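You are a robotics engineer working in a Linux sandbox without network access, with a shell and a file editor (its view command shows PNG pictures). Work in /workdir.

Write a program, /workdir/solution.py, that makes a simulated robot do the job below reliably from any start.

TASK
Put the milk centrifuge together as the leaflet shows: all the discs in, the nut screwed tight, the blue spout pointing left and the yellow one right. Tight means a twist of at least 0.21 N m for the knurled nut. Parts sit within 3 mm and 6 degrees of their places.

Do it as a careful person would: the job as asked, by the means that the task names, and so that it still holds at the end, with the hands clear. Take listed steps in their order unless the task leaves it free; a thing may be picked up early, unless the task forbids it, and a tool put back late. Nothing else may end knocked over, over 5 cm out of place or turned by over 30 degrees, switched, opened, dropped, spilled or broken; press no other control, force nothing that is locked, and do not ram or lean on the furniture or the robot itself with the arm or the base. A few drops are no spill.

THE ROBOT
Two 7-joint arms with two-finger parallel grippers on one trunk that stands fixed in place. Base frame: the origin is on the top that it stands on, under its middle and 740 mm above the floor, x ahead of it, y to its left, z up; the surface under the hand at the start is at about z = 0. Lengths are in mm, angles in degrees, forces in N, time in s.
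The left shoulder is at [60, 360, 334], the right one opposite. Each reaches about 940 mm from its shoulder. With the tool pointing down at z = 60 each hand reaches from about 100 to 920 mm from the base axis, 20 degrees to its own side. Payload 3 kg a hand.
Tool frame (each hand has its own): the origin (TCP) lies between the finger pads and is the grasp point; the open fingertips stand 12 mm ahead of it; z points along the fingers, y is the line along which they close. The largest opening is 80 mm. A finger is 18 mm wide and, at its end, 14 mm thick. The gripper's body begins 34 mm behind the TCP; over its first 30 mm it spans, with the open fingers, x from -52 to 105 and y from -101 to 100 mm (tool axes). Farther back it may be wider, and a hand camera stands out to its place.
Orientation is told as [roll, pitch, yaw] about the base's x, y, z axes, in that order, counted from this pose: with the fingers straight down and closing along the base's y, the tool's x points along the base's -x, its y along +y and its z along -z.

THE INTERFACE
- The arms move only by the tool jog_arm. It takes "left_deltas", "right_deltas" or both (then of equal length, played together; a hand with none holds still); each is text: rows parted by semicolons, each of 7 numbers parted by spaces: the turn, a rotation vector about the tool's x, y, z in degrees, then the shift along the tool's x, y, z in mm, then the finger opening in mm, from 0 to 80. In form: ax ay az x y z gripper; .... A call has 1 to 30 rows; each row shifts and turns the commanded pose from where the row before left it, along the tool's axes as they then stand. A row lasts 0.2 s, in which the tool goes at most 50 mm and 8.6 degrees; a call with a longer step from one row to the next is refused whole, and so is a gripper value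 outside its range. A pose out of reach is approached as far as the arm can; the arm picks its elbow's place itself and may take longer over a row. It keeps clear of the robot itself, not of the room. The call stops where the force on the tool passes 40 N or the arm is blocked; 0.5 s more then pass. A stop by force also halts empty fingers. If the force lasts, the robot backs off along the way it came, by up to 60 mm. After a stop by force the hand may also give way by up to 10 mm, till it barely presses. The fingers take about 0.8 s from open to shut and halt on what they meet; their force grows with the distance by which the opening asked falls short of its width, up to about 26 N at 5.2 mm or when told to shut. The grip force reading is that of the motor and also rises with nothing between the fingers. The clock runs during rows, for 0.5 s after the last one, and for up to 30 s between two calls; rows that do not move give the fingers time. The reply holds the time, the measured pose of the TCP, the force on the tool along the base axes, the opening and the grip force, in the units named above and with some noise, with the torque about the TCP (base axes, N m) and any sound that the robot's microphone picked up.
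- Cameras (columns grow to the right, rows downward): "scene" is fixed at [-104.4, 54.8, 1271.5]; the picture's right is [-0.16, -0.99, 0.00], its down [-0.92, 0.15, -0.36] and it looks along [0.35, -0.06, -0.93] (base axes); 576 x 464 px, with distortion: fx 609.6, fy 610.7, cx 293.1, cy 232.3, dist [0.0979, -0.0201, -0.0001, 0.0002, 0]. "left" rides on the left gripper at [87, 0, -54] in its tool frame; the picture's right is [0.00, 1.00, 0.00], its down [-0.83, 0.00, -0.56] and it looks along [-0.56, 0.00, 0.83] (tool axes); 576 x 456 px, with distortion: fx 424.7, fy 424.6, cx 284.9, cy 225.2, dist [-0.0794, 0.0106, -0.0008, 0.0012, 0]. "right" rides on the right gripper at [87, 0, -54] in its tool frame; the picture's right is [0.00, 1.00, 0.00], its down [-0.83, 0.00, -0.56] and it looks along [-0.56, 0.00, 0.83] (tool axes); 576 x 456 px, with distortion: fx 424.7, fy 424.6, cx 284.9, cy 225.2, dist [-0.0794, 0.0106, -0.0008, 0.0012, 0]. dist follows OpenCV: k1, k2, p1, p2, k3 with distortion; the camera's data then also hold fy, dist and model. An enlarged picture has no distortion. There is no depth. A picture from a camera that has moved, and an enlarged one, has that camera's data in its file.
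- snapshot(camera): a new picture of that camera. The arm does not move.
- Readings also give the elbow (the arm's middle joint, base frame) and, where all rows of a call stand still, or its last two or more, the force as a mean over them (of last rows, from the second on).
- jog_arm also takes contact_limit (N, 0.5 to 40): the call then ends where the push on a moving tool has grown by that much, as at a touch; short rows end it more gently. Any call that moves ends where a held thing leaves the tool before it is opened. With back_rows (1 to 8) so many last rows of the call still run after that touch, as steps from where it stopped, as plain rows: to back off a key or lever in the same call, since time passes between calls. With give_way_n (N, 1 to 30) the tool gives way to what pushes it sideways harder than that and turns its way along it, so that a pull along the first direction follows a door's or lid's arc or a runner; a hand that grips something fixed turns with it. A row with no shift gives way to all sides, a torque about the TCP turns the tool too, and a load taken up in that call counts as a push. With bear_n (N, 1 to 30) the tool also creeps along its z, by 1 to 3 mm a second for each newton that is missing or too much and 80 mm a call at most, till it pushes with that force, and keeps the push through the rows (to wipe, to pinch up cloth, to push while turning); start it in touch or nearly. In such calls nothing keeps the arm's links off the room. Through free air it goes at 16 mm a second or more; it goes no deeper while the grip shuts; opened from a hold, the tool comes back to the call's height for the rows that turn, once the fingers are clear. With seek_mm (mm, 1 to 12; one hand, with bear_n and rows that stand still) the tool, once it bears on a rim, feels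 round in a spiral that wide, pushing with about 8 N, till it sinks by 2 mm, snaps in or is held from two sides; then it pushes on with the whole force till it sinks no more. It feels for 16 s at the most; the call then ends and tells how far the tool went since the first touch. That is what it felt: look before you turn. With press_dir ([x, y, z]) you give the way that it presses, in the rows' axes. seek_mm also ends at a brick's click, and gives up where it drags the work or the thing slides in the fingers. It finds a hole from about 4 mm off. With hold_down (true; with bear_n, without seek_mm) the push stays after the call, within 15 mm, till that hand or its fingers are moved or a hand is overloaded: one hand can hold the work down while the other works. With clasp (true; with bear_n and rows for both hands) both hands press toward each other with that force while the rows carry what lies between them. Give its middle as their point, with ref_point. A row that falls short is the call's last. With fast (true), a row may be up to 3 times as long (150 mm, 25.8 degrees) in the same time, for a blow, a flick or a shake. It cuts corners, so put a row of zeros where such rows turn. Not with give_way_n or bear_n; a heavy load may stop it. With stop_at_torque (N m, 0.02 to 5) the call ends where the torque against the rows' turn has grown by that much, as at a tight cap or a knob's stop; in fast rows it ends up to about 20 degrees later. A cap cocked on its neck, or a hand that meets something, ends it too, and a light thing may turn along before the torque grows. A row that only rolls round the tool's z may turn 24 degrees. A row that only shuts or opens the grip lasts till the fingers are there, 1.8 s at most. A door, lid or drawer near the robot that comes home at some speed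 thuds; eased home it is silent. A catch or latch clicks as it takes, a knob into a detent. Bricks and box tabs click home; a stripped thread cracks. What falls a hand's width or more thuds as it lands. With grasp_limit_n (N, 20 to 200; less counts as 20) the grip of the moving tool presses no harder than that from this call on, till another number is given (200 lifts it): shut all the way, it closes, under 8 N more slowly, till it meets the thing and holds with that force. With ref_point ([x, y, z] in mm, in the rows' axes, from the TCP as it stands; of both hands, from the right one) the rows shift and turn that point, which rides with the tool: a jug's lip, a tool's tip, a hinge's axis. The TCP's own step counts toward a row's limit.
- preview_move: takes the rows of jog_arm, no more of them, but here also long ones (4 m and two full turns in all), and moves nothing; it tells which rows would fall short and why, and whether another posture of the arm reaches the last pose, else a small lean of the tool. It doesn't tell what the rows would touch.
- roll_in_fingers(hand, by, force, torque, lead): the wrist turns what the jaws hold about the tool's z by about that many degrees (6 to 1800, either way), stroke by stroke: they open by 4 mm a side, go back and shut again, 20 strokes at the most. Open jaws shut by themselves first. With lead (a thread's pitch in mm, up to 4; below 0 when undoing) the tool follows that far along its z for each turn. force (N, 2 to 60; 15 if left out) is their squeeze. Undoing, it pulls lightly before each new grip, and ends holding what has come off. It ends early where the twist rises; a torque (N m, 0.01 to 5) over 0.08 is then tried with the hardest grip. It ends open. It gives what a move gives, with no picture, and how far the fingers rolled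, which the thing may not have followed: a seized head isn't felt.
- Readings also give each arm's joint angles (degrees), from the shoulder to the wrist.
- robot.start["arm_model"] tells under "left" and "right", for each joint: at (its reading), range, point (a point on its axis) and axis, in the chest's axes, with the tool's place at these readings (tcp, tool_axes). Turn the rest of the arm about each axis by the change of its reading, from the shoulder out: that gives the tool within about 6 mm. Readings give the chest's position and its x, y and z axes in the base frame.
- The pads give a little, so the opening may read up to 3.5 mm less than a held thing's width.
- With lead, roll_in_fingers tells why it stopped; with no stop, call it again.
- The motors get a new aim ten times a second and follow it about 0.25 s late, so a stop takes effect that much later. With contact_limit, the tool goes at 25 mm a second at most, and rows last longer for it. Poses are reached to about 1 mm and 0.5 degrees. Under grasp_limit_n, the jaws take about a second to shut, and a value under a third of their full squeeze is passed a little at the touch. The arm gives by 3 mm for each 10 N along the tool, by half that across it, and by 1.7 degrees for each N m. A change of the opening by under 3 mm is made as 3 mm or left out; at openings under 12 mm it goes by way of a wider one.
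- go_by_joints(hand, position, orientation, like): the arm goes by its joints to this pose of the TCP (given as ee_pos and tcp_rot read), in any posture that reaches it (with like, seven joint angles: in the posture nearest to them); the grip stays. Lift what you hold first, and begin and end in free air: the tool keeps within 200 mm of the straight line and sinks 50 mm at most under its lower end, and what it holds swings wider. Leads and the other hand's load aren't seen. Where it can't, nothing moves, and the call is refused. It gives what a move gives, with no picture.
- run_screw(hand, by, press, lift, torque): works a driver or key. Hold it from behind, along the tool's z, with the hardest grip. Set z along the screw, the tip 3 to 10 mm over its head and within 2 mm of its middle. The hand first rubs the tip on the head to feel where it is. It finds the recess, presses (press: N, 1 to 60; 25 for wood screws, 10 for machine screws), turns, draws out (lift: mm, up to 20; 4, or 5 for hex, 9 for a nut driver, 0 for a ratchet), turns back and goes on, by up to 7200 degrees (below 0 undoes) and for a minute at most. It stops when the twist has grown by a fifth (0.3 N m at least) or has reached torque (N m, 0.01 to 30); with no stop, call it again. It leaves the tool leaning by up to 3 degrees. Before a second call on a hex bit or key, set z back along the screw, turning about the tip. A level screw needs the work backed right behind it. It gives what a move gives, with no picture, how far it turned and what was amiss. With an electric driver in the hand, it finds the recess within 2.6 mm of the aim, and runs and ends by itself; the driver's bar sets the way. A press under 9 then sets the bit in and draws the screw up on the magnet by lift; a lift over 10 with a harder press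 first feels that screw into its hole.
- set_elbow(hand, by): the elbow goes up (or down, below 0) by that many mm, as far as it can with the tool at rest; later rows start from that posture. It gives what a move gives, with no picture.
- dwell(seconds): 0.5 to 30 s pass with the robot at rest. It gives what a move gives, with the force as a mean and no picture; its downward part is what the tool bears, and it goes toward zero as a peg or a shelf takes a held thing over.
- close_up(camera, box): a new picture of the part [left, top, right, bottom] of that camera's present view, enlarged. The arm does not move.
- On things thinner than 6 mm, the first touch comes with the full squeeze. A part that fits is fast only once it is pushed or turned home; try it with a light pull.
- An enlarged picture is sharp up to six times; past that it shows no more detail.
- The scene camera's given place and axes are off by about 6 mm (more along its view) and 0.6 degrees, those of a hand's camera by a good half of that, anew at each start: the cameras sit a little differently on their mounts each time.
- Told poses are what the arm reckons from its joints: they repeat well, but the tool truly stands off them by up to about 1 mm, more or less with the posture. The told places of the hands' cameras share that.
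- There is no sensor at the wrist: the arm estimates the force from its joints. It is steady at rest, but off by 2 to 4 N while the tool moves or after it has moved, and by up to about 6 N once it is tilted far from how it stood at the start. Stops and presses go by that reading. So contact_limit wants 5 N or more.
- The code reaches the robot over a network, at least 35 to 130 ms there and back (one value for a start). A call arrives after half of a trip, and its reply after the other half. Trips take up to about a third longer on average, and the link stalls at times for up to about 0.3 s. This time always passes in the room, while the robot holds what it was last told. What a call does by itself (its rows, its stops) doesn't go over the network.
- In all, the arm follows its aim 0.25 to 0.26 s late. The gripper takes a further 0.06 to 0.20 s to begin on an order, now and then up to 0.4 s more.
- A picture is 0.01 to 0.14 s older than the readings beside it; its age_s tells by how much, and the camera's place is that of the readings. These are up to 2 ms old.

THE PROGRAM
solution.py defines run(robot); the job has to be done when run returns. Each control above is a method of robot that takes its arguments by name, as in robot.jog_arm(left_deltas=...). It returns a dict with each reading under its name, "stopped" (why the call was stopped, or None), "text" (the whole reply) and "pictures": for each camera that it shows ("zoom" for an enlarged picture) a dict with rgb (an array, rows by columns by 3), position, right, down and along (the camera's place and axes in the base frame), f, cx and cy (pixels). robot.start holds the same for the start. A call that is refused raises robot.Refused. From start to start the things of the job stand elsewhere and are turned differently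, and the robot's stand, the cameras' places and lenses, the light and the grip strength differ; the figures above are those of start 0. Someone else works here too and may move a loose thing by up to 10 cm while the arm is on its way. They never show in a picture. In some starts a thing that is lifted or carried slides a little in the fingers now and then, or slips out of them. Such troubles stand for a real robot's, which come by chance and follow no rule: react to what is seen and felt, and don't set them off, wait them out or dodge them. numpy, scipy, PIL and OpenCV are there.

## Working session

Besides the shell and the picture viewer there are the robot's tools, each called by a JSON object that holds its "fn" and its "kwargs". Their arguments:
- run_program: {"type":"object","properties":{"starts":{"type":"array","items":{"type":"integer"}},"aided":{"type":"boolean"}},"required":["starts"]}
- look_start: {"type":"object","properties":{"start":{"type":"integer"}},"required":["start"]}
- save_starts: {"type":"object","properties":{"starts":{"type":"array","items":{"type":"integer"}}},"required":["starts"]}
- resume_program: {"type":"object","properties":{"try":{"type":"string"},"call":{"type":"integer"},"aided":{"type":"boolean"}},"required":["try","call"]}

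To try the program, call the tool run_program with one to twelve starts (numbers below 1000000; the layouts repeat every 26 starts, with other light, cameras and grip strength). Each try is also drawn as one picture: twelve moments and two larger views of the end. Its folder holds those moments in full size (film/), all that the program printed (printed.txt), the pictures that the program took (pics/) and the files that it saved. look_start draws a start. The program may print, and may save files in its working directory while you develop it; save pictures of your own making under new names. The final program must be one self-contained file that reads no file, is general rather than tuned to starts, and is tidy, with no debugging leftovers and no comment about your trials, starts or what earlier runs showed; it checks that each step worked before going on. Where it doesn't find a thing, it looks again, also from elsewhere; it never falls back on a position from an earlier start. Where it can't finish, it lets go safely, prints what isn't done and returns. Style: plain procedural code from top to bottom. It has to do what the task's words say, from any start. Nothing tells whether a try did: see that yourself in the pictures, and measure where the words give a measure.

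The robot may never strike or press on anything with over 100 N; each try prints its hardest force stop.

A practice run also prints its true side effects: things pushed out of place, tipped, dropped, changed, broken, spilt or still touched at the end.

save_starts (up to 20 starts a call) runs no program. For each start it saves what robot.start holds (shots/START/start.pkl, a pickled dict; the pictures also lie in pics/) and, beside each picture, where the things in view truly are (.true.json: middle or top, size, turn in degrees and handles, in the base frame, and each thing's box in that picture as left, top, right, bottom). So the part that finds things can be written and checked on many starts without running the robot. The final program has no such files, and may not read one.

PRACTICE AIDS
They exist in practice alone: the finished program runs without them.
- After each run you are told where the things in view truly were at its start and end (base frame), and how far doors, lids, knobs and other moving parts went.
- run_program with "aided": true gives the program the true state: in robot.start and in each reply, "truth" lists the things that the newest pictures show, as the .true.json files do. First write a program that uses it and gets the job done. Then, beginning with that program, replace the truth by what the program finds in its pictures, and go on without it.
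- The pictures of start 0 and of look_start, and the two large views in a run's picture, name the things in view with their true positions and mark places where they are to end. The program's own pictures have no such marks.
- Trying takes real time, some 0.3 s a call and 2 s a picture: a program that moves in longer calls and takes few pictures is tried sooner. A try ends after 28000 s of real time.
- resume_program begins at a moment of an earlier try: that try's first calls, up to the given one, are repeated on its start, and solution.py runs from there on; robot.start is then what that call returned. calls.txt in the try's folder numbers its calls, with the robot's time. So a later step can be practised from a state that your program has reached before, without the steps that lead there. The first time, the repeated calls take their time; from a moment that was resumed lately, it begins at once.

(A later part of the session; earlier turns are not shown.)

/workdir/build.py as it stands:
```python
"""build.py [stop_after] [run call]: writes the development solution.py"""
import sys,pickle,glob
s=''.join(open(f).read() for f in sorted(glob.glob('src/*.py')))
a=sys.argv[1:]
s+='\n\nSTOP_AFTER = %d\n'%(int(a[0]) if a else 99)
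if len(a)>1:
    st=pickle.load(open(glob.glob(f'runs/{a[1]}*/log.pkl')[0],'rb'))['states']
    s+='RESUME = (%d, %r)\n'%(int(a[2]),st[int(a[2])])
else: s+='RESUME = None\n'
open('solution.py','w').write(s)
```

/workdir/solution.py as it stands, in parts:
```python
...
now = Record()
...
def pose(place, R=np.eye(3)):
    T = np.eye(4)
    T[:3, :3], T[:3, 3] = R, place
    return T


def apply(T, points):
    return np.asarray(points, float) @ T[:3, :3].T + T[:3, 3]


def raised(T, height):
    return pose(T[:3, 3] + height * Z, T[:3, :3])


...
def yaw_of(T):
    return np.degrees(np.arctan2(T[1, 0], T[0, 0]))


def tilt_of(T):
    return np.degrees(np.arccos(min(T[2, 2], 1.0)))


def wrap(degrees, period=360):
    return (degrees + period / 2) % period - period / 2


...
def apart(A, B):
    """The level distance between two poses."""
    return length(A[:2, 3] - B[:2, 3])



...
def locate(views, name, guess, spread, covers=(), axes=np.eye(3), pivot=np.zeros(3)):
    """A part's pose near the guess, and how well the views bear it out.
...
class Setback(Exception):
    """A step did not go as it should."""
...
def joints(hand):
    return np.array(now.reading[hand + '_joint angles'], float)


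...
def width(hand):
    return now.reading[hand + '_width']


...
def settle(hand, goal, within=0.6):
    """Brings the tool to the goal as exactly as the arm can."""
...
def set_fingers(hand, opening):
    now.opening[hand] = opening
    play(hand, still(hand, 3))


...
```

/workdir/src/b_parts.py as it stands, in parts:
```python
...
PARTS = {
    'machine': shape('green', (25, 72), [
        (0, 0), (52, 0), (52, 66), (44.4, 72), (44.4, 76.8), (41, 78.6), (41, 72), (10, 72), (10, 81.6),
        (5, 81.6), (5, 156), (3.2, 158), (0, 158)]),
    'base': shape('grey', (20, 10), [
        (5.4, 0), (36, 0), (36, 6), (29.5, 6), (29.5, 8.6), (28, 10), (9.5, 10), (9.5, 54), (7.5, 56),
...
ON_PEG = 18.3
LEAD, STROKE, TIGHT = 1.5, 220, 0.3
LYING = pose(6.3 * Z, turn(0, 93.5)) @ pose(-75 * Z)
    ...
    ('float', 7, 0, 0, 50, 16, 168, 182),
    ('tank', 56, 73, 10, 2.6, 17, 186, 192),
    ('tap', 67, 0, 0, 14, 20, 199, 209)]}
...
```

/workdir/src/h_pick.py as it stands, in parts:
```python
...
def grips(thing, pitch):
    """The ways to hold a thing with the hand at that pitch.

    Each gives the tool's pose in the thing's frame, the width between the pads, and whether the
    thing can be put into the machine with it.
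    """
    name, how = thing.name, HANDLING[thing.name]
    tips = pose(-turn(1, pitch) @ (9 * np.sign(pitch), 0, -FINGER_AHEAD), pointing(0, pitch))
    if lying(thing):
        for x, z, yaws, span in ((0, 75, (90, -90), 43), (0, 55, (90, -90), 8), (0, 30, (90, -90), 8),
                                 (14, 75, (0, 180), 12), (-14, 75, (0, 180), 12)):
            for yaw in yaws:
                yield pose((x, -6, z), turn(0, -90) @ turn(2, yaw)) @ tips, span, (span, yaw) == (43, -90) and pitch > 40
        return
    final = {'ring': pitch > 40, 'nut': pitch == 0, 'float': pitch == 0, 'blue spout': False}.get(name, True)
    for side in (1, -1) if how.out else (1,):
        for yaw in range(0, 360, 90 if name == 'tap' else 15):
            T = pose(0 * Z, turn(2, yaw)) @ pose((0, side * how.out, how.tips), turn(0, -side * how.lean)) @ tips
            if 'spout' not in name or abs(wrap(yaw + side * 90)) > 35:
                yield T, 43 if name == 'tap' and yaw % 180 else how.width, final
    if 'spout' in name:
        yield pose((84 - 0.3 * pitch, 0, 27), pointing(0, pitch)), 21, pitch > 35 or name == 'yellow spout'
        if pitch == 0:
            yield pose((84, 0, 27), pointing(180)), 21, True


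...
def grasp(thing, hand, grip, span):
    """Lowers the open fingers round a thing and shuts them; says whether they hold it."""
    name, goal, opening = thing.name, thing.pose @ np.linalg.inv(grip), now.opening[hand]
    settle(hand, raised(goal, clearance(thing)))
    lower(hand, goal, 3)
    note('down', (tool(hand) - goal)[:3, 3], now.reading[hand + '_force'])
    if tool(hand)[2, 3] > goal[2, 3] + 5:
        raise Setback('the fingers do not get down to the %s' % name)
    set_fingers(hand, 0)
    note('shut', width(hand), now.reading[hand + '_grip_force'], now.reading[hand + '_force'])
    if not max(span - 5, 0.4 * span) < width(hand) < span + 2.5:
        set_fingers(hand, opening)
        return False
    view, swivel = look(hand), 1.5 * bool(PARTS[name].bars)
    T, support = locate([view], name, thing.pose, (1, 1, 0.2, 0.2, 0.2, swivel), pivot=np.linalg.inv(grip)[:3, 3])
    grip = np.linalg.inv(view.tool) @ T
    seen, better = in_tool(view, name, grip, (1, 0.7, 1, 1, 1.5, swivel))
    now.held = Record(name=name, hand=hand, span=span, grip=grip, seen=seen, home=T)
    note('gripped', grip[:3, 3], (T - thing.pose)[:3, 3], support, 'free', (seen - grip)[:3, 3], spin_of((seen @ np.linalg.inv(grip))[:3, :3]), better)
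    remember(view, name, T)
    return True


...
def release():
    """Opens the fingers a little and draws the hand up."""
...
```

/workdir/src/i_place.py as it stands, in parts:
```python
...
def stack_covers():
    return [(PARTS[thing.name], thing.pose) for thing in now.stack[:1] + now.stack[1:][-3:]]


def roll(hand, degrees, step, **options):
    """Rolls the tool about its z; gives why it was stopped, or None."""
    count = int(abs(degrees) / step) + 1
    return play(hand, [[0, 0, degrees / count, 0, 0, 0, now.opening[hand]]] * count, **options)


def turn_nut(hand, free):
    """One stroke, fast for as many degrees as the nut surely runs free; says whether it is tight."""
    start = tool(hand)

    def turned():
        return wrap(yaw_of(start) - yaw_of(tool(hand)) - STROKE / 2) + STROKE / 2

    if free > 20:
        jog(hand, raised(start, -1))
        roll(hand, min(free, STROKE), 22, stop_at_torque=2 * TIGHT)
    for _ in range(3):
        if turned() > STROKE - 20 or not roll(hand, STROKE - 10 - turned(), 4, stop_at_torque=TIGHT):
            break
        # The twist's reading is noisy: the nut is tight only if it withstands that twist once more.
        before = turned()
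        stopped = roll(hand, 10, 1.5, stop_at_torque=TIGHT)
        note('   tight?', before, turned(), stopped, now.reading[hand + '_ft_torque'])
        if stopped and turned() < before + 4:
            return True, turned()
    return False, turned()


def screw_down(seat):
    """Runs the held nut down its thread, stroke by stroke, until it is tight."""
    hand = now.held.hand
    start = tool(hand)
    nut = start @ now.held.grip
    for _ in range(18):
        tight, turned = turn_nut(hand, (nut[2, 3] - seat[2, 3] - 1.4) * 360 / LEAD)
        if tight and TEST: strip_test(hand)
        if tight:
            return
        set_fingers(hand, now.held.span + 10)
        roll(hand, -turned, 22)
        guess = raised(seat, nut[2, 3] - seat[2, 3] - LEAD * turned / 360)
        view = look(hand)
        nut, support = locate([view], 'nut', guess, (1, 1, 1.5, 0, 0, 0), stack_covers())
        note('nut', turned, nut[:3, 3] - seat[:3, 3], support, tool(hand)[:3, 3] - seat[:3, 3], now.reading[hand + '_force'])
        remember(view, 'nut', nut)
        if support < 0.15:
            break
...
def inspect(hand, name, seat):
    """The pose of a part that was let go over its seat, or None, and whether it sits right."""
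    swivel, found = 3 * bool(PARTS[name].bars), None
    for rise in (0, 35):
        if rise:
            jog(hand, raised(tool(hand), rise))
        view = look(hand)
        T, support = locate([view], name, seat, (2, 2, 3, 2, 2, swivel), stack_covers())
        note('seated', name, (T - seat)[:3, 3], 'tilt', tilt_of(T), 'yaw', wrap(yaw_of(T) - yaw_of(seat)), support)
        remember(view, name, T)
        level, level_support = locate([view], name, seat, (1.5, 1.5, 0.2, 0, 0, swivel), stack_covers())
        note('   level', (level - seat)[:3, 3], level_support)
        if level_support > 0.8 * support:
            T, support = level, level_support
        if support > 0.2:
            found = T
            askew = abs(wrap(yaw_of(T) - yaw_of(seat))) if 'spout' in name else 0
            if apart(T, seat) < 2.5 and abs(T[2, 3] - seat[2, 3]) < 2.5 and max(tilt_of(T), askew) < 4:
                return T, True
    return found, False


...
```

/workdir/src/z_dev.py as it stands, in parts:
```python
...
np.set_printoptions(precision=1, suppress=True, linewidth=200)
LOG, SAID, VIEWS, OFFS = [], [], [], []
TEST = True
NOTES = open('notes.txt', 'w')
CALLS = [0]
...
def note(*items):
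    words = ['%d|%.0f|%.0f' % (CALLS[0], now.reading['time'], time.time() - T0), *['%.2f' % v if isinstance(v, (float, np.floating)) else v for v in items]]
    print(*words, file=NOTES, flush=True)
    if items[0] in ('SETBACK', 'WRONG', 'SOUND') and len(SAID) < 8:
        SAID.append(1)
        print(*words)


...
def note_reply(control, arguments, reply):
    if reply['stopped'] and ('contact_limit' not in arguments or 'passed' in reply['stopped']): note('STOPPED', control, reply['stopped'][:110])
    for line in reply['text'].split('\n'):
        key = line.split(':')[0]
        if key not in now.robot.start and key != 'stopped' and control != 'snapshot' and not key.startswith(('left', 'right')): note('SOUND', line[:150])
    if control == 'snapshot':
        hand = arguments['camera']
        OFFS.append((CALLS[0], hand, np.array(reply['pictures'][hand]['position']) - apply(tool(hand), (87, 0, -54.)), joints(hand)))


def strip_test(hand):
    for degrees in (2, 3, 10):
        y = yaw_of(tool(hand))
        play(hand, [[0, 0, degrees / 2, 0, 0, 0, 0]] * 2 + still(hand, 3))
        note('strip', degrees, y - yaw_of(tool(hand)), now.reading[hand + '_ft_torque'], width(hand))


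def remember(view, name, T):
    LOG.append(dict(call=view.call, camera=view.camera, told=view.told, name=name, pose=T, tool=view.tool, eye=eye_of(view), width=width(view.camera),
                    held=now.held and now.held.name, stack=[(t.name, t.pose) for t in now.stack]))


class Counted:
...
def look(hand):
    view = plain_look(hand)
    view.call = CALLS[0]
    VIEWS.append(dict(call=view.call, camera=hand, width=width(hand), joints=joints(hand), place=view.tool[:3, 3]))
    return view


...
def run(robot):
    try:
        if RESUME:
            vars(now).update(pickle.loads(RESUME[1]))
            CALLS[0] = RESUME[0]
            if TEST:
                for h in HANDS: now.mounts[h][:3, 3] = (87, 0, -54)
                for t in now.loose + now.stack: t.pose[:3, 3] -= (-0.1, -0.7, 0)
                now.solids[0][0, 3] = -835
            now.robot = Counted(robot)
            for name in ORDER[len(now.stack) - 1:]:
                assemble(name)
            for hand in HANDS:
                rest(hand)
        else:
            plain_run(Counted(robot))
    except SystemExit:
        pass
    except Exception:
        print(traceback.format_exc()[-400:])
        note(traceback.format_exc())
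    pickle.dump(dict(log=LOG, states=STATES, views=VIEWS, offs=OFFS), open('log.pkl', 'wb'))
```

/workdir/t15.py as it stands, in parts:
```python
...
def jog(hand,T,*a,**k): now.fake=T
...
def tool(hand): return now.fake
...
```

```bash
cd /workdir && python3 - <<'E'
import re
p='src/b_parts.py';s=open(p).read()
s=s.replace("('tank', 56, 73, 10, 2.6, 17, 186, 192)","('tank', 56, 70.7, 8, 2.6, 17, 186, 192)")
s=s.replace("LEAD, STROKE, TIGHT = 1.5, 220, 0.3","LEAD, STROKE, TIGHT = 1.5, 220, 0.25")
open(p,'w').write(s)
p='src/h_pick.py';s=open(p).read()
s=s.replace("    now.held = Record(name=name, hand=hand, span=span, grip=grip, seen=seen, home=T)\n    note(","    now.held = Record(name=name, hand=hand, span=span, grip=seen if better > 1.4 * support else grip, seen=seen, home=T)\n    note(")
s=s.replace("((0, 75, (90, -90), 43), (0, 55, (90, -90), 8), (0, 30, (90, -90), 8),\n                                 (14, 75, (0, 180), 12), (-14, 75, (0, 180), 12))","((0, 75, (90, -90), 44), (0, 55, (90, -90), 8), (0, 30, (90, -90), 8),\n                                 (14, 75, (0, 180), 14), (-14, 75, (0, 180), 14))")
s=s.replace("(span, yaw) == (43, -90)","(span, yaw) == (44, -90)").replace("yield T, 43 if","yield T, 44 if")
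open(p,'w').write(s)
p='src/i_place.py';s=open(p).read()
a=s.index('def turn_nut');b=s.index('def aim')
s=s[:a]+'''def turn_nut(hand, free):
    """One stroke, fast for as many degrees as the nut surely runs free.

    Gives how far it went, and whether the nut withstood a tight twist; it is then turned a little more.
    """
    start = tool(hand)

    def turned():
        return wrap(yaw_of(start) - yaw_of(tool(hand)) - STROKE / 2) + STROKE / 2

    if free > 20:
        jog(hand, raised(start, -1))
        roll(hand, min(free, STROKE), 22, stop_at_torque=2 * TIGHT)
    firm = turned() < STROKE - 40 and bool(roll(hand, STROKE - 15 - turned(), 8, stop_at_torque=TIGHT))
    if firm:
        note('   firm at', turned(), now.reading[hand + '_ft_torque'])
        roll(hand, 15, 4, stop_at_torque=2 * TIGHT)
        note('   then', turned(), now.reading[hand + '_ft_torque'], width(hand))
    return turned(), firm


def screw_down(seat):
    """Runs the held nut down its thread, stroke by stroke, until it is tight.

    The twist's reading is noisy, so the nut must withstand it twice, the second time at once.
    """
    hand, start, was_firm = now.held.hand, tool(now.held.hand), False
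    heights = [(start @ now.held.grip)[2, 3] - seat[2, 3]]
    for _ in range(20):
        turned, firm = turn_nut(hand, 0 if was_firm else (heights[-1] - 1) * 360 / LEAD)
        if heights[-1] < 2 and was_firm and firm and turned < 45:
            return
        if heights[-1] < 2 and len(heights) > 4 and heights[-5] - heights[-1] < 0.8:
            print('The fingers slip on the seated nut: it is as tight as they can make it.')
            return
        was_firm = firm
        set_fingers(hand, now.held.span + 10)
        roll(hand, -turned, 22)
        guess = raised(seat, max(heights[-1] - LEAD * turned / 360, 0))
        view = look(hand)
        nut, support = locate([view], 'nut', guess, (1, 1, 1.5, 0, 0, 0), stack_covers())
        note('nut', turned, nut[:3, 3] - seat[:3, 3], support, tool(hand)[:3, 3] - seat[:3, 3], now.reading[hand + '_force'])
        remember(view, 'nut', nut)
        heights.append((nut if support > 0.15 else guess)[2, 3] - seat[2, 3])
        settle(hand, pose(seat[:3, 3] + (max(heights[-1], 0) + 14) * Z, start[:3, :3]), 0.8)
        set_fingers(hand, 0)
        if abs(width(hand) - now.held.span) > 6:
            break
    release()
    raise Setback('the nut does not get tight')


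'''+s[b:]
s=s.replace('''        T, support = locate([view], name, seat, (2, 2, 3, 2, 2, swivel), stack_covers())
        note('seated', name, (T - seat)[:3, 3], 'tilt', tilt_of(T), 'yaw', wrap(yaw_of(T) - yaw_of(seat)), support)
        remember(view, name, T)
        level, level_support = locate([view], name, seat, (1.5, 1.5, 0.2, 0, 0, swivel), stack_covers())
        note('   level', (level - seat)[:3, 3], level_support)
        if level_support > 0.8 * support:
''','''        views.append(view)
        T, support = locate(views, name, seat, (2, 2, 3, 2, 2, swivel), stack_covers())
        note('seated', name, (T - seat)[:3, 3], 'tilt', tilt_of(T), 'yaw', wrap(yaw_of(T) - yaw_of(seat)), support)
        remember(view, name, T)
        level, level_support = locate(views, name, seat, (1.5, 1.5, 0.2, 0, 0, swivel), stack_covers())
        note('   level', (level - seat)[:3, 3], level_support)
        if level_support > (0.5 if name == 'tap' else 0.8) * support:
''')
s=s.replace("swivel, found = 3 * bool(PARTS[name].bars), None","swivel, views, found = 3 * bool(PARTS[name].bars), [], None")
s=s.replace("if apart(T, seat) < 2.5 and abs","if apart(T, seat) < 3.5 and abs")
open(p,'w').write(s)
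p='src/z_dev.py';s=open(p).read()
s=s.replace("TEST = True\n","")
a=s.index('def strip_test');b=s.index('def remember');s=s[:a]+s[b:]
a=s.index('            if TEST:');b=s.index('            now.robot = Counted(robot)');s=s[:a]+s[b:]
s=s.replace("key != 'stopped' and","not key.startswith('stopped') and")
s=s.replace("""    if control == 'snapshot':
        hand = arguments['camera']
        OFFS.append((CALLS[0], hand, np.array(reply['pictures'][hand]['position']) - apply(tool(hand), (87, 0, -54.)), joints(hand)))
""","")
s=s.replace("LOG, SAID, VIEWS, OFFS = [], [], [], []","LOG, SAID, VIEWS = [], [], []").replace(", offs=OFFS","")
open(p,'w').write(s)
E
python3 build.py && python3 -c "import ast;ast.parse(open('solution.py').read())" && (time python3 t15.py 0 1 4 > v/t15a.txt 2>&1 & time python3 t15.py 11 12 10 > v/t15b.txt 2>&1; wait; cat v/t15a.txt v/t15b.txt)
```

```text
0 [ 309.6 -100.5] missing [] 50s min score (0.37, 'cone')
    blue spout@[217, -340, 0] d257 t0 y111: left hover 65 pitch 0 span 3 ease 82 room 99.0
     aside blue spout [580.  259.5   0. ] -90.00000000000001 87.0029603135352
    blue spout@[580, 260, 0] d450 t0 y-90: left hover 65 pitch 0 span 21 ease 94 room 64.2
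    tap@[604, -369, 0] d398 t0 y61: right hover 65 pitch 0 span 14 ease 99 room 29.3
   21s
1 [ 310.1 -100.4] missing [] 44s min score (0.29, 'blue spout')
    blue spout@[371, -233, 0] d146 t0 y165: left hover 65 pitch 0 span 3 ease 95 room 66.7
     aside blue spout [600.  299.6   0. ] -120.00000000000001 87.88729046991354
    blue spout@[600, 300, 0] d494 t0 y-120: left hover 65 pitch 0 span 21 ease 99 room 67.4
    yellow spout@[157, -499, 0] d427 t0 y179: right hover 65 pitch 20 span 3 ease 54 room 99.0
    tap@[633, -560, 0] d562 t0 y133: right hover 65 pitch 0 span 44 ease 99 room 99.0
   20s
4 [311.2 -49.9] missing [] 44s min score (0.37, 'float')
    disc@[263, 406, 18] d458 t0 y0: right hover 65 pitch 20 span 58 ease 85 room 8.0
    disc@[332, 37, 4] d90 t10 y-0: right hover 65 pitch 20 span 58 ease 66 room -0.3
    blue spout@[149, -183, 0] d210 t0 y109: left hover 65 pitch 0 span 3 ease 94 room 86.5
     aside blue spout [560.  290.1   0. ] 150.0 87.4983169523955
    blue spout@[560, 290, 0] d421 t0 y150: left hover 65 pitch 0 span 21 ease 100 room 62.4
    tap@[559, -139, 0] d263 t0 y136: right hover 65 pitch 0 span 44 ease 100 room 39.8
   24s
11 [309.2 100.6] missing [] 48s min score (0.34, 'chamber')
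    disc@[267, 400, 18] d302 t0 y0: right hover 65 pitch 20 span 58 ease 86 room 8.0
    disc@[299, 196, 6] d96 t13 y0: right hover 45 pitch 32 span 58 ease -135 room -12.3
    blue spout@[268, -72, 0] d178 t0 y135: right hover 45 pitch 0 span 21 ease 41 room 47.8
    tap@[526, -221, 0] d388 t0 y38: right hover 65 pitch 0 span 14 ease 100 room 66.2
   40s
12 [ 309.6 -200.3] missing ['tap'] 46s min score (0.33, 'base')
    disc@[206, 101, -1] d318 t0 y0: left hover 65 pitch 0 span 58 ease 54 room -0.2
    blue spout@[251, -357, 0] d167 t0 y-52: right hover 65 pitch 0 span 21 ease 65 room 84.5
    SETBACK the tap is not to be found
   21s
10 [ 309.7 -200.4] missing [] 45s min score (0.27, 'base')
    blue spout@[271, -362, 0] d166 t0 y-66: right hover 65 pitch 0 span 21 ease 64 room 99.0
    yellow spout@[101, -495, 0] d362 t0 y-84: right hover 65 pitch 42 span 3 ease 31 room 99.0
    tap@[550, -243, 0] d244 t0 y155: left hover 65 pitch 0 span 14 ease 97 room 67.7
   21s
real	3m24.379s
user	3m19.481s
sys	0m0.547s

real	3m44.920s
user	7m0.019s
sys	0m1.219s
```

{"fn": "run_program", "kwargs": {"starts": [0,4]}}

```text
start 0: the program ran to its end; ended at 1114 s after 877 calls; force stops 0; side effects: none; picture: runs/020_start0/film.png
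truly, at the start (base frame, mm): bowl base middle [509.0, 10.0, 28.0], turned 114.0 degrees; rubber ring middle [609.0, 452.0, 4.0], turned 42.0 degrees; feed cone middle [534.0, 328.0, 24.0], turned -1.0 degrees; cone disc middle [215.0, 288.0, 7.0], turned 165.0 degrees; cone disc middle [299.0, 231.0, 25.0], turned -90.0 degrees; cone disc middle [299.0, 149.0, 25.0], turned -90.0 degrees; cone disc middle [259.0, 22.0, 11.0], turned 141.0 degrees; cone disc middle [381.0, 313.0, 25.0], turned -90.0 degrees; cone disc middle [381.0, 231.0, 25.0], turned -90.0 degrees; cone disc middle [381.0, 149.0, 25.0], turned -90.0 degrees; brass top disc middle [397.0, -3.0, 11.0], turned -42.0 degrees; bowl hood middle [558.0, 218.0, 26.0], turned -132.0 degrees; skim milk spout middle [207.0, -313.0, 26.0], turned -69.0 degrees; cream spout middle [205.0, -540.0, 19.0], turned -143.0 degrees; float chamber middle [445.0, -184.0, 21.0], turned -143.0 degrees; red float middle [616.0, -504.0, 8.0], turned 138.0 degrees
truly, at the end (base frame, mm): bowl hood middle [310.0, -100.0, 122.0], turned 168.0 degrees; skim milk spout middle [309.0, -73.0, 98.0], turned -89.0 degrees; cream spout middle [307.0, -129.0, 137.0], turned -91.0 degrees; float chamber middle [307.0, -102.0, 171.0], turned -139.0 degrees; red float middle [307.0, -102.0, 177.0], turned -160.0 degrees; milk bowl middle [598.0, -460.0, 36.0], turned -145.0 degrees; tap plug middle [599.0, -461.0, 56.0], turned 60.0 degrees
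missing []
803|1006|1542 SETBACK the tap does not go in
821|1027|1568 SETBACK the tap is not where it was
832|1042|1587 SETBACK the tap is not where it was
843|1058|1607 SETBACK the tap is not where it was
854|1072|1622 SETBACK the tap is not where it was
865|1094|1649 SETBACK the tap is not where it was
874|1109|1668 SETBACK the tap is not where it was
Not done (the tap is not where it was): tap

start 4: the program ran to its end; ended at 1071 s after 869 calls; force stops 0; side effects: none; picture: runs/020_start4/film.png
truly, at the start (base frame, mm): bowl base middle [472.0, 63.0, 28.0], turned 89.0 degrees; rubber ring middle [630.0, 335.0, 4.0], turned 98.0 degrees; feed cone middle [575.0, 196.0, 24.0], turned -56.0 degrees; cone disc middle [263.0, 406.0, 25.0], turned -85.0 degrees; cone disc middle [270.0, 324.0, 25.0], turned -85.0 degrees; cone disc middle [278.0, 243.0, 25.0], turned -85.0 degrees; cone disc middle [332.0, 38.0, 11.0], turned -101.0 degrees; cone disc middle [344.0, 413.0, 25.0], turned -85.0 degrees; cone disc middle [352.0, 332.0, 25.0], turned -85.0 degrees; cone disc middle [360.0, 250.0, 25.0], turned -85.0 degrees; brass top disc middle [367.0, 168.0, 29.0], turned -85.0 degrees; bowl hood middle [486.0, 311.0, 26.0], turned 131.0 degrees; skim milk spout middle [139.0, -156.0, 26.0], turned -71.0 degrees; cream spout middle [370.0, -376.0, 19.0], turned -79.0 degrees; float chamber middle [456.0, -126.0, 21.0], turned 107.0 degrees; red float middle [641.0, -603.0, 8.0], turned -122.0 degrees
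truly, at the end (base frame, mm): bowl hood middle [310.0, -50.0, 122.0], turned 70.0 degrees; skim milk spout middle [311.0, -22.0, 98.0], turned -90.0 degrees; cream spout middle [309.0, -78.0, 137.0], turned -90.0 degrees; float chamber middle [310.0, -52.0, 171.0], turned 135.0 degrees; milk bowl middle [310.0, -52.0, 222.0], turned 144.0 degrees; tap plug middle [311.0, -51.0, 242.0], turned 90.0 degrees; knurled nut middle [310.0, -50.0, 155.0], turned 80.0 degrees
missing []
812|1004|1532 SETBACK the tap does not go in
830|1028|1564 SETBACK the tap is not where it was
```

```bash
cd /workdir && awk '/===== chamber/{f=1} f' runs/020_start0/notes.txt | cut -c1-170 | head -110
```

```text
638|832|1216 ===== chamber
640|837|1222    review chamber 0.37 0.33
640|837|1222    review tank 0.43 1.59
640|837|1222 plan chamber right [ 22.5  12.2   2.5 143.2  -1.2  24.7 -94. ] pitch 0 span 3.40 101.49 51.58
644|842|1227 measured chamber [ 445.  -183.1    0.1] [-0.3  0.8  0.1] tilt 0.07 0.54
644|842|1227    level [ 444.9 -183.     0.1] 0.54
646|843|1228 measured chamber [ 445.2 -183.4    0.3] [ 0.3 -0.4  0.2] tilt 0.09 0.52
646|843|1228    level [ 445.2 -183.4    0.2] 0.51
649|847|1231    lower  0.49
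649|847|1231 down [-0.   0.   0.5] [-0.7, -0.8, 0.3]
650|848|1233 shut 2.70 25.90 [-0.7, -0.3, 0.0]
651|848|1234 gripped [ 0.1 46.5 39. ] [0.2 0.3 0.4] 0.48 free [ 0.1 -0.1 -0.1] [ 0.1 -0.  -0. ] 0.49
654|852|1240 in hand chamber same 0.43 slid 0.43 [-0.  -0.2  0.3] [ 0.3 -0.   0. ] 2.70
654|852|1240 place chamber [ 30.7 -16.3  14.2 152.4   5.2  43.3 -79. ] 55.47
657|855|1246 in hand chamber same 0.45 slid 0.45 [ 0.1 -0.1  0.3] [0.1 0.1 0. ] 2.70
659|856|1248 in hand chamber same 0.46 slid 0.46 [ 0.1 -0.2  0.2] [ 0.2  0.1 -0. ] 2.70
659|856|1248 under [ -0.3   0.6 118. ] 0.42
662|860|1256    lower stopped in row 5 (right hand): the force on the tool changed 2.87
662|860|1256 lowered [ 0.4 -0.2  0.5] home 0.00 [0.2, -1.4, 2.4]
666|864|1260 seated chamber [ 0.2 -0.4  0.1] tilt 0.12 yaw 0.00 0.52
666|864|1261    level [ 0.2 -0.3  0.1] 0.51
666|864|1261 RIGHT
666|864|1261 ===== float
668|867|1264    review float 0.41 0.17
668|867|1264    review tank 0.35 0.47
668|867|1264 plan float right [ -15.5   27.2    0.9  121.7   -0.8   31.1 -119. ] pitch 0 span 50 95.87 41.30
672|871|1268 measured float [ 616.4 -504.5   -0.1] [ 0.2 -0.2 -0.1] tilt 0.26 0.59
672|871|1268    level [ 616.5 -504.6   -0. ] 0.59
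674|872|1269 measured float [ 616.9 -504.8   -0.8] [ 0.4 -0.2 -0.8] tilt 0.31 0.56
674|872|1269    level [ 617.  -505.1   -0.5] 0.52
677|876|1272    lower  0.51
677|876|1272 down [-0.3  0.2  0.5] [0.3, -0.6, 0.8]
678|877|1273 shut 49.10 25.80 [0.3, -0.6, 0.9]
679|877|1274 gripped [ 0.1 -0.1 19.6] [-0.1  0.3 -0.1] 0.55 free [-0.  0.  0.] [-0.2  0.   0. ] 0.57
682|880|1278 in hand float same 0.57 slid 0.58 [-0.3  0.   0.2] [ 0.1 -0.1 -0. ] 49.10
682|880|1279 place float [   0.6  -35.6   47.6  157.6   33.1   53.3 -144. ] 44.80
685|884|1284 in hand float same 0.60 slid 0.61 [-0.4 -0.   0.1] [ 0.2 -0.3 -0. ] 49.10
687|885|1287 in hand float same 0.58 slid 0.58 [-0.3 -0.   0.1] [ 0.1 -0.2  0. ] 49.10
687|885|1287 under [ -0.    0.  150.1] 0.47
692|891|1296    lower stopped in row 4 (right hand): the force on the tool changed 2.97
692|891|1296 lowered [0.4 0.2 0.5] home 0.00 [0.5, 0.3, 1.5]
696|895|1301 seated float [-0.5 -0.2  0.6] tilt 0.58 yaw 0.00 0.53
696|895|1301    level [-0.5 -0.2  0.2] 0.50
696|895|1301 RIGHT
696|895|1301 ===== tank
698|900|1307    review tap 0.41 0.29
698|900|1307    review tank 0.37 0.11
698|900|1307 plan tank right [   2.     6.6   -1.2  143.6  -11.9   34.5 -139. ] pitch 0 span 2.60 101.05 37.28
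702|906|1312 measured tank [ 477.3 -425.3   -0.2] [ 1.1  0.2 -0.2] tilt 0.23 0.52
702|906|1312    level [ 477.6 -425.2    0. ] 0.49
704|908|1314 measured tank [ 477.5 -425.3   -0.5] [-0.  -0.1 -0.5] tilt 0.11 0.47
704|908|1314    level [ 477.9 -425.2   -0.2] 0.47
709|913|1319    lower  -0.43
709|913|1319 down [-0.1  0.3 -0.4] [0.1, -1.3, 0.5]
710|914|1320 shut 3.10 26.40 [0.0, -0.8, 0.3]
711|914|1321 gripped [ 1.5 61.7 76.5] [1.5 0.2 0.3] 0.45 free [-0.5  0.5  0.6] [-0.2 -0.1 -0. ] 0.46
714|917|1327 in hand tank same 0.44 slid 0.45 [ 0.4 -0.3 -0.4] [0.  0.1 0. ] 3.10
714|917|1327 place tank [ 38.8 -13.    4.  138.4   3.1  62.1 -79. ] 55.46
718|922|1335 in hand tank same 0.41 slid 0.42 [ 0.1 -0.1 -0.1] [ 0.1  0.  -0. ] 3.10
720|923|1338 in hand tank same 0.46 slid 0.46 [ 0.4 -0.3 -0.4] [0.1 0.1 0. ] 3.10
720|923|1338 under [ -0.5  -0.2 168.2] 0.00
723|927|1348    lower  2.30
723|927|1348 lowered [ 0.5 -0.2  0.1] home 0.00 [1.2, -0.2, 3.3]
727|932|1355 seated tank [-0.3 -0.2  0.4] tilt 0.12 yaw -0.00 0.56
727|932|1355    level [-0.2 -0.2  0.3] 0.55
727|932|1355 RIGHT
727|932|1355 ===== tap
729|934|1357    review tap 0.30 0.69
729|934|1357 plan tap right [  4.7  15.9  -5.4 128.6   2.6  35.6 -64. ] pitch 0 span 14 100.60 29.23
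734|939|1362 measured tap [ 604.8 -367.3   -0.8] [ 0.6  0.8 -0.8] tilt 0.00 0.41
734|939|1362    level [ 604.6 -367.6   -0. ] 0.39
736|940|1364 measured tap [ 605.2 -367.    -1.5] [ 0.6  0.6 -1.4] tilt 0.00 0.48
736|940|1364    level [ 605.  -367.6   -0.1] 0.45
739|944|1366    lower  -0.09
739|944|1366 down [-0.2 -0.1 -0.1] [0.0, -1.7, 0.4]
740|945|1368 shut 13.70 25.50 [0.1, -1.7, 0.6]
741|945|1369 gripped [-0.3 -0.3 79. ] [-0.1 -0.1  0. ] 0.51 free [ 0.3  0.1 -0.4] [-0.2  0.4  0. ] 0.53
744|948|1374 in hand tap same 0.47 slid 0.46 [-0.1 -0.1  0.2] [ 0.1  0.3 -0. ] 13.30
744|948|1374 place tap [ -0.7 -46.2  38.7 145.3  27.7  75.7 -69. ] 53.00
747|952|1381 in hand tap same 0.36 slid 0.38 [-0.1 -0.   0.3] [ 0.3  1.4 -0. ] 13.30
749|953|1385 in hand tap same 0.52 slid 0.53 [-0.1  0.   0.2] [ 0.1  0.5 -0. ] 13.30
749|953|1385 under [ -1.5  -0.7 185.9] 0.41
751|956|1392    lower stopped in row 5 (right hand): the force on the tool changed 7.13
752|958|1399    lower stopped in row 2 (right hand): the force on the tool changed 7.13
752|958|1399 lowered [0.  0.4 4.6] home 0.00 [0.7, -1.6, 1.7]
754|958|1402 in hand tap same 0.48 slid 0.40 [ 3.4  0.1 -2.3] [ 0.1  2.7 -0. ] 13.30
754|958|1402    tipped [0. 0. 0.]
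757|962|1415    lower stopped in row 5 (right hand): the force on the tool changed 7.13
759|965|1428    lower stopped in row 3 (right hand): the force on the tool changed 7.03
759|965|1428 lowered [-1.   1.5  4.5] home 0.00 [1.5, -1.6, -0.8]
761|965|1432 in hand tap same 0.49 slid 0.42 [ 2.3  0.6 -2.4] [-0.3  0.2  0. ] 13.30
761|965|1432    tipped [0. 0. 0.]
763|968|1437    lower stopped in row 5 (right hand): the force on the tool changed 7.23
764|970|1441    lower stopped in row 2 (right hand): the force on the tool changed 7.03
764|970|1441 lowered [ 0.5 -1.5  4.5] home 0.00 [1.5, -1.7, 0.3]
766|970|1444 in hand tap same 0.47 slid 0.54 [-1.4  0.7  1.3] [-0.4 -2.8  0.5] 13.30
766|970|1444    tipped [0. 0. 0.]
772|976|1455    lower stopped in row 3 (right hand): the force on the tool changed 6.93
774|979|1461    lower stopped in row 4 (right hand): the force on the tool changed 6.73
774|979|1461 lowered [1.4 1.3 4.2] home 0.00 [0.0, 0.0, -0.8]
776|979|1464 in hand tap same 0.46 slid 0.51 [ 1.4  0.6 -1.1] [-0.4 -0.9 -1.2] 13.30
776|979|1464    tipped [0. 0. 0.]
779|983|1474    lower stopped in row 2 (right hand): the force on the tool changed 6.93
781|985|1483    lower stopped in row 3 (right hand): the force on the tool changed 6.93
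781|985|1483 lowered [-1.  -0.2  4.4] home 0.00 [0.8, -2.0, -1.4]
783|986|1486 in hand tap same 0.45 slid 0.45 [ 4.   0.5 -2.6] [-0.3  3.1  0. ] 13.30
783|986|1486    tipped [0. 0. 0.]
785|989|1491    lower stopped in row 5 (right hand): the force on the tool changed 6.73
787|990|1498    lower stopped in row 3 (right hand): the force on the tool changed 6.63
787|990|1498 lowered [ 1.6 -0.5  4.1] home 0.00 [1.1, -0.6, -1.6]
```

View /workdir/runs/020_start0/film.png

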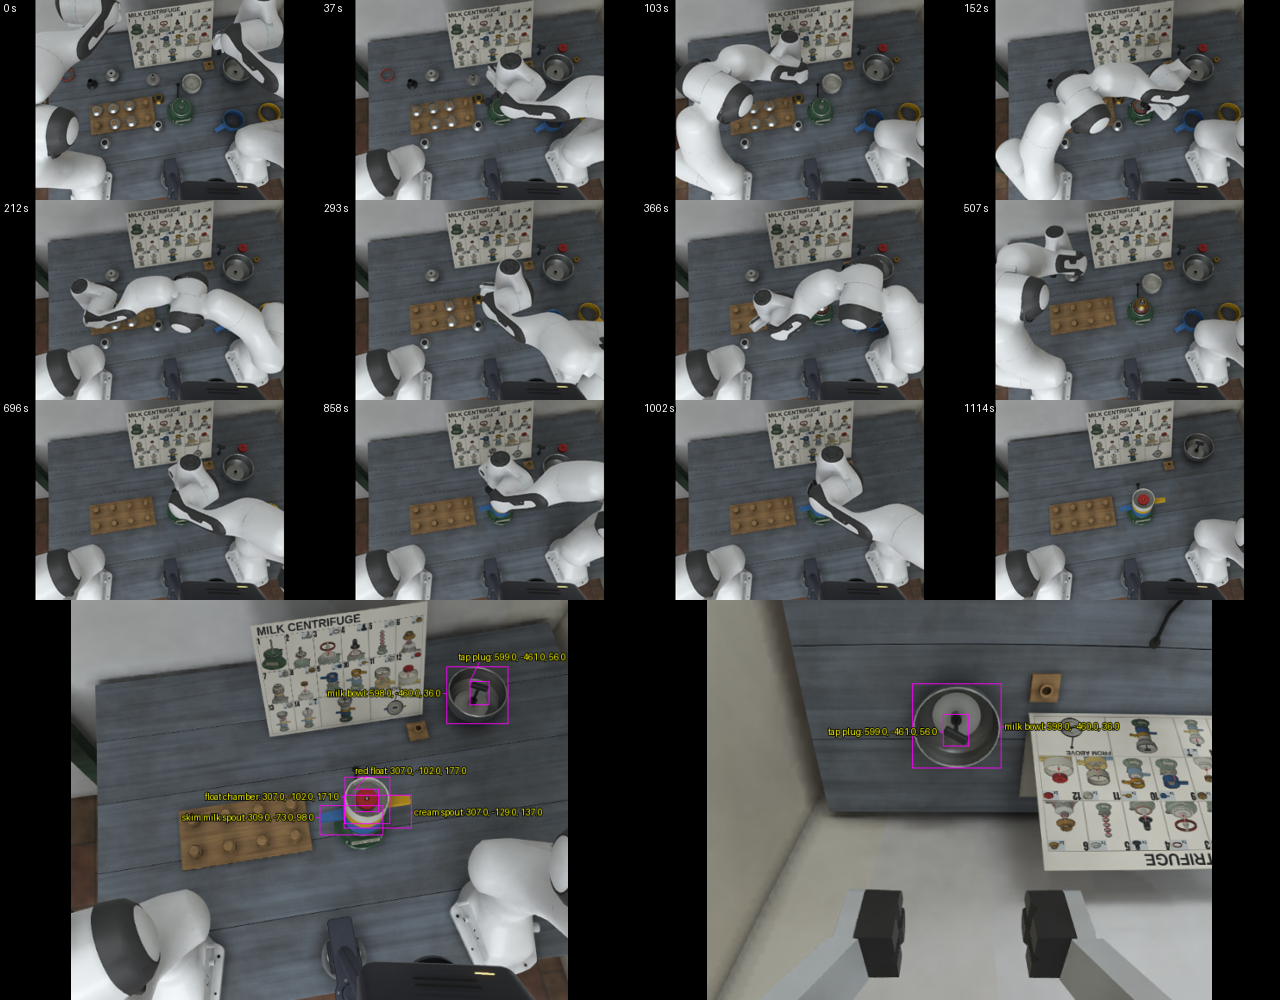

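```bash
cd /workdir && awk '/===== chamber/{f=1} f' runs/020_start0/notes.txt | cut -c1-150 | sed -n '118,135p'; echo; awk '/===== tap/{f=1} f' runs/020_start4/notes.txt | cut -c1-150 | grep -v tipped | grep -v 'in hand' | head -70
```

```text
801|1004|1536    lower stopped in row 5 (right hand): the force on the tool changed 6.23
803|1006|1542    lower stopped in row 3 (right hand): the force on the tool changed 6.13
803|1006|1542 lowered [-0.7 -1.7  3.6] home 0.00 [0.7, -2.4, -1.0]
803|1006|1542 SETBACK the tap does not go in
804|1008|1546 aside tap [ 600. -460.    0.] 60.00 86.97
804|1008|1546    end gaps [ 71.1  -7.3 250.9 184.7  78.7  63. ]
807|1012|1552 in hand tap same 0.52 slid 0.52 [-0.5  0.6  0.9] [-0.2 -1.4  0.1] 13.30
809|1014|1555    lower stopped in row 3 (right hand): the force on the tool changed 18.03
814|1021|1561    review tap 0.55 1.13
814|1021|1561 plan tap right [ -0.2  16.8 -10.2 127.4   5.   36.1  16. ] pitch 0 span 44 100.16 77.81
819|1026|1566 measured tap [ 601.1 -461.7   -1.5] [ 0.9 -1.5 -1.5] tilt 0.00 0.28
819|1026|1566    level [ 600.2 -461.    -0.1] 0.25
821|1027|1568 measured tap [ 601.6 -461.9    1.6] [ 1.4 -1.   1.7] tilt 0.00 0.17
821|1027|1568    level [ 602.4 -462.5    0. ] 0.17
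821|1027|1568 SETBACK the tap is not where it was
824|1032|1577 search [ 600.2 -461. ] ['tap'] [('tap', array([ 599.7, -460.7,   -0. ]), 0.4)]
826|1037|1581    review tap 0.54 0.22
826|1037|1581 plan tap right [  0.4  16.8 -10.8 127.5   5.3  36.1  16. ] pitch 0 span 44 99.35 78.31

722|917|1308 ===== tap
724|920|1311    review tap 0.57 2.24
724|920|1311 plan tap right [ 20.3  16.1   3.7 128.2  -1.8  35.7 -19. ] pitch 0 span 44 100.97 40.02
728|924|1315 measured tap [ 559.1 -138.2   -2.8] [ 0.5 -0.7 -2.8] tilt 0.00 0.51
728|924|1315    level [ 558.  -139.2   -0. ] 0.44
730|925|1317 measured tap [ 559.6 -137.7   -2.2] [ 1.6  1.5 -2.1] tilt 0.00 0.49
730|925|1317    level [ 558.3 -139.    -0.3] 0.43
735|930|1321    lower  -0.51
735|930|1321 down [-0.1 -0.3 -0.5] [-0.8, -3.0, 0.7]
736|932|1322 shut 43.40 27.40 [-0.7, -3.1, 0.9]
737|932|1323 gripped [-0.8  0.3 78.8] [ 0.2  0.4 -0.2] 0.51 free [-0.9  0.   1.4] [-0.1  0.5 -0. ] 0.52
740|935|1329 place tap [ 51.9 -27.6  -0.8 141.2  -0.2  66.8  51. ] 54.73
745|941|1340 under [ -0.4   1.2 186.1] 0.38
750|946|1351    lower stopped in row 5 (right hand): the force on the tool changed 6.52
752|948|1362    lower stopped in row 3 (right hand): the force on the tool changed 6.52
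752|948|1362 lowered [0.1 0.1 4. ] home 0.00 [-0.1, -2.1, 1.3]
757|953|1374    lower stopped in row 5 (right hand): the force on the tool changed 6.62
759|955|1385    lower stopped in row 4 (right hand): the force on the tool changed 6.12
759|955|1385 lowered [-0.3  1.1  3.6] home 0.00 [-0.5, -1.8, -1.0]
767|962|1402    lower stopped in row 4 (right hand): the force on the tool changed 6.32
769|964|1414    lower stopped in row 5 (right hand): the force on the tool changed 6.12
769|964|1414 lowered [ 0.1 -1.9  3.6] home 0.00 [0.1, -1.7, -0.1]
777|971|1431    lower stopped in row 3 (right hand): the force on the tool changed 5.82
779|973|1437    lower stopped in row 3 (right hand): the force on the tool changed 5.82
779|973|1437 lowered [1.1 1.4 3.3] home 0.00 [0.5, -3.0, -1.0]
787|980|1452    lower stopped in row 4 (right hand): the force on the tool changed 5.82
789|982|1460    lower stopped in row 3 (right hand): the force on the tool changed 5.92
789|982|1460 lowered [-1.1 -0.3  3.4] home 0.00 [0.4, -3.5, -0.7]
795|988|1476    lower stopped in row 4 (right hand): the force on the tool changed 5.92
797|990|1484    lower stopped in row 4 (right hand): the force on the tool changed 5.92
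797|990|1484 lowered [ 1.6 -1.   3.4] home 0.00 [-0.1, -3.0, -1.0]
803|995|1499    lower stopped in row 3 (right hand): the force on the tool changed 5.82
805|997|1507    lower stopped in row 2 (right hand): the force on the tool changed 5.82
805|997|1507 lowered [0.4 2.1 3.3] home 0.00 [-0.6, -3.1, -1.8]
810|1002|1524    lower stopped in row 4 (right hand): the force on the tool changed 5.82
812|1004|1532    lower stopped in row 4 (right hand): the force on the tool changed 5.72
812|1004|1532 lowered [-0.6 -2.   3.2] home 0.00 [-0.1, -1.8, -0.9]
812|1004|1532 SETBACK the tap does not go in
813|1006|1538 aside tap [ 460.  -409.9    0. ] 0.00 84.56
813|1006|1538    end gaps [126.5  -8.  250.2 148.9 117.9  63. ]
819|1016|1552    lower stopped in row 2 (right hand): the force on the tool changed 18.34
824|1022|1558    review tap 0.63 1.37
824|1022|1558 plan tap right [-29.8  -3.3  23.4 155.7   2.9  27.4  -9. ] pitch 0 span 14 96.67 88.73
828|1027|1562 measured tap [ 459.7 -409.9    0.2] [-0.7 -1.1  0.2] tilt 0.00 0.27
828|1027|1562    level [ 459.7 -409.8   -0. ] 0.26
830|1028|1564 measured tap [ 459.7 -408.8   -1.1] [-0.   1.  -1.1] tilt 0.00 0.19
830|1028|1564    level [ 459.7 -408.7   -0. ] 0.16
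830|1028|1564 SETBACK the tap is not where it was
833|1033|1572 search [ 459.7 -409.8] ['tap'] [('tap', array([ 460.4, -409.9,    0. ]), 0.46)]
835|1037|1576    review tap 0.61 0.07
835|1037|1576 plan tap right [-22.8  -3.2  16.  155.6   1.9  27.4  -9. ] pitch 0 span 14 97.59 89.84
839|1040|1580 measured tap [ 464.4 -409.9    2.5] [ 4.  -0.1  2.5] tilt 0.00 0.36
839|1040|1580    level [ 465.2 -409.7    0. ] 0.29
841|1042|1582 measured tap [ 466.7 -408.4    1.5] [1.5 1.3 1.4] tilt 0.00 0.25
841|1042|1582    level [ 467.6 -408.3    0. ] 0.24
845|1046|1585    lower  -0.03
845|1046|1585 down [-0.2  0.4 -0. ] [0.4, -1.5, 1.2]
846|1047|1588 shut 14.10 26.70 [0.4, -1.6, 1.4]
847|1047|1589 gripped [-0.7  0.2 79. ] [0.5 0.6 0. ] 0.28 free [-0.4  0.1 -0.2] [-0.2 -1.   0. ] 0.30
850|1050|1594 place tap [ 49.3 -26.4   2.2 140.7   0.1  66.8 -39. ] 54.90
856|1057|1604 under [  0.5   0.6 186.3] 0.04
861|1064|1621    lower stopped in row 4 (right hand): the force on the tool changed 2.68
861|1064|1621 lowered [0.4 0.7 0.2] home 0.00 [0.1, -1.6, -2.2]
865|1068|1626 seated tap [ 0.3  0.9 -2. ] tilt 1.23 yaw 1.09 0.57
865|1068|1626    level [ 0.4  0.4 -0.1] 0.48
865|1068|1626 RIGHT
```

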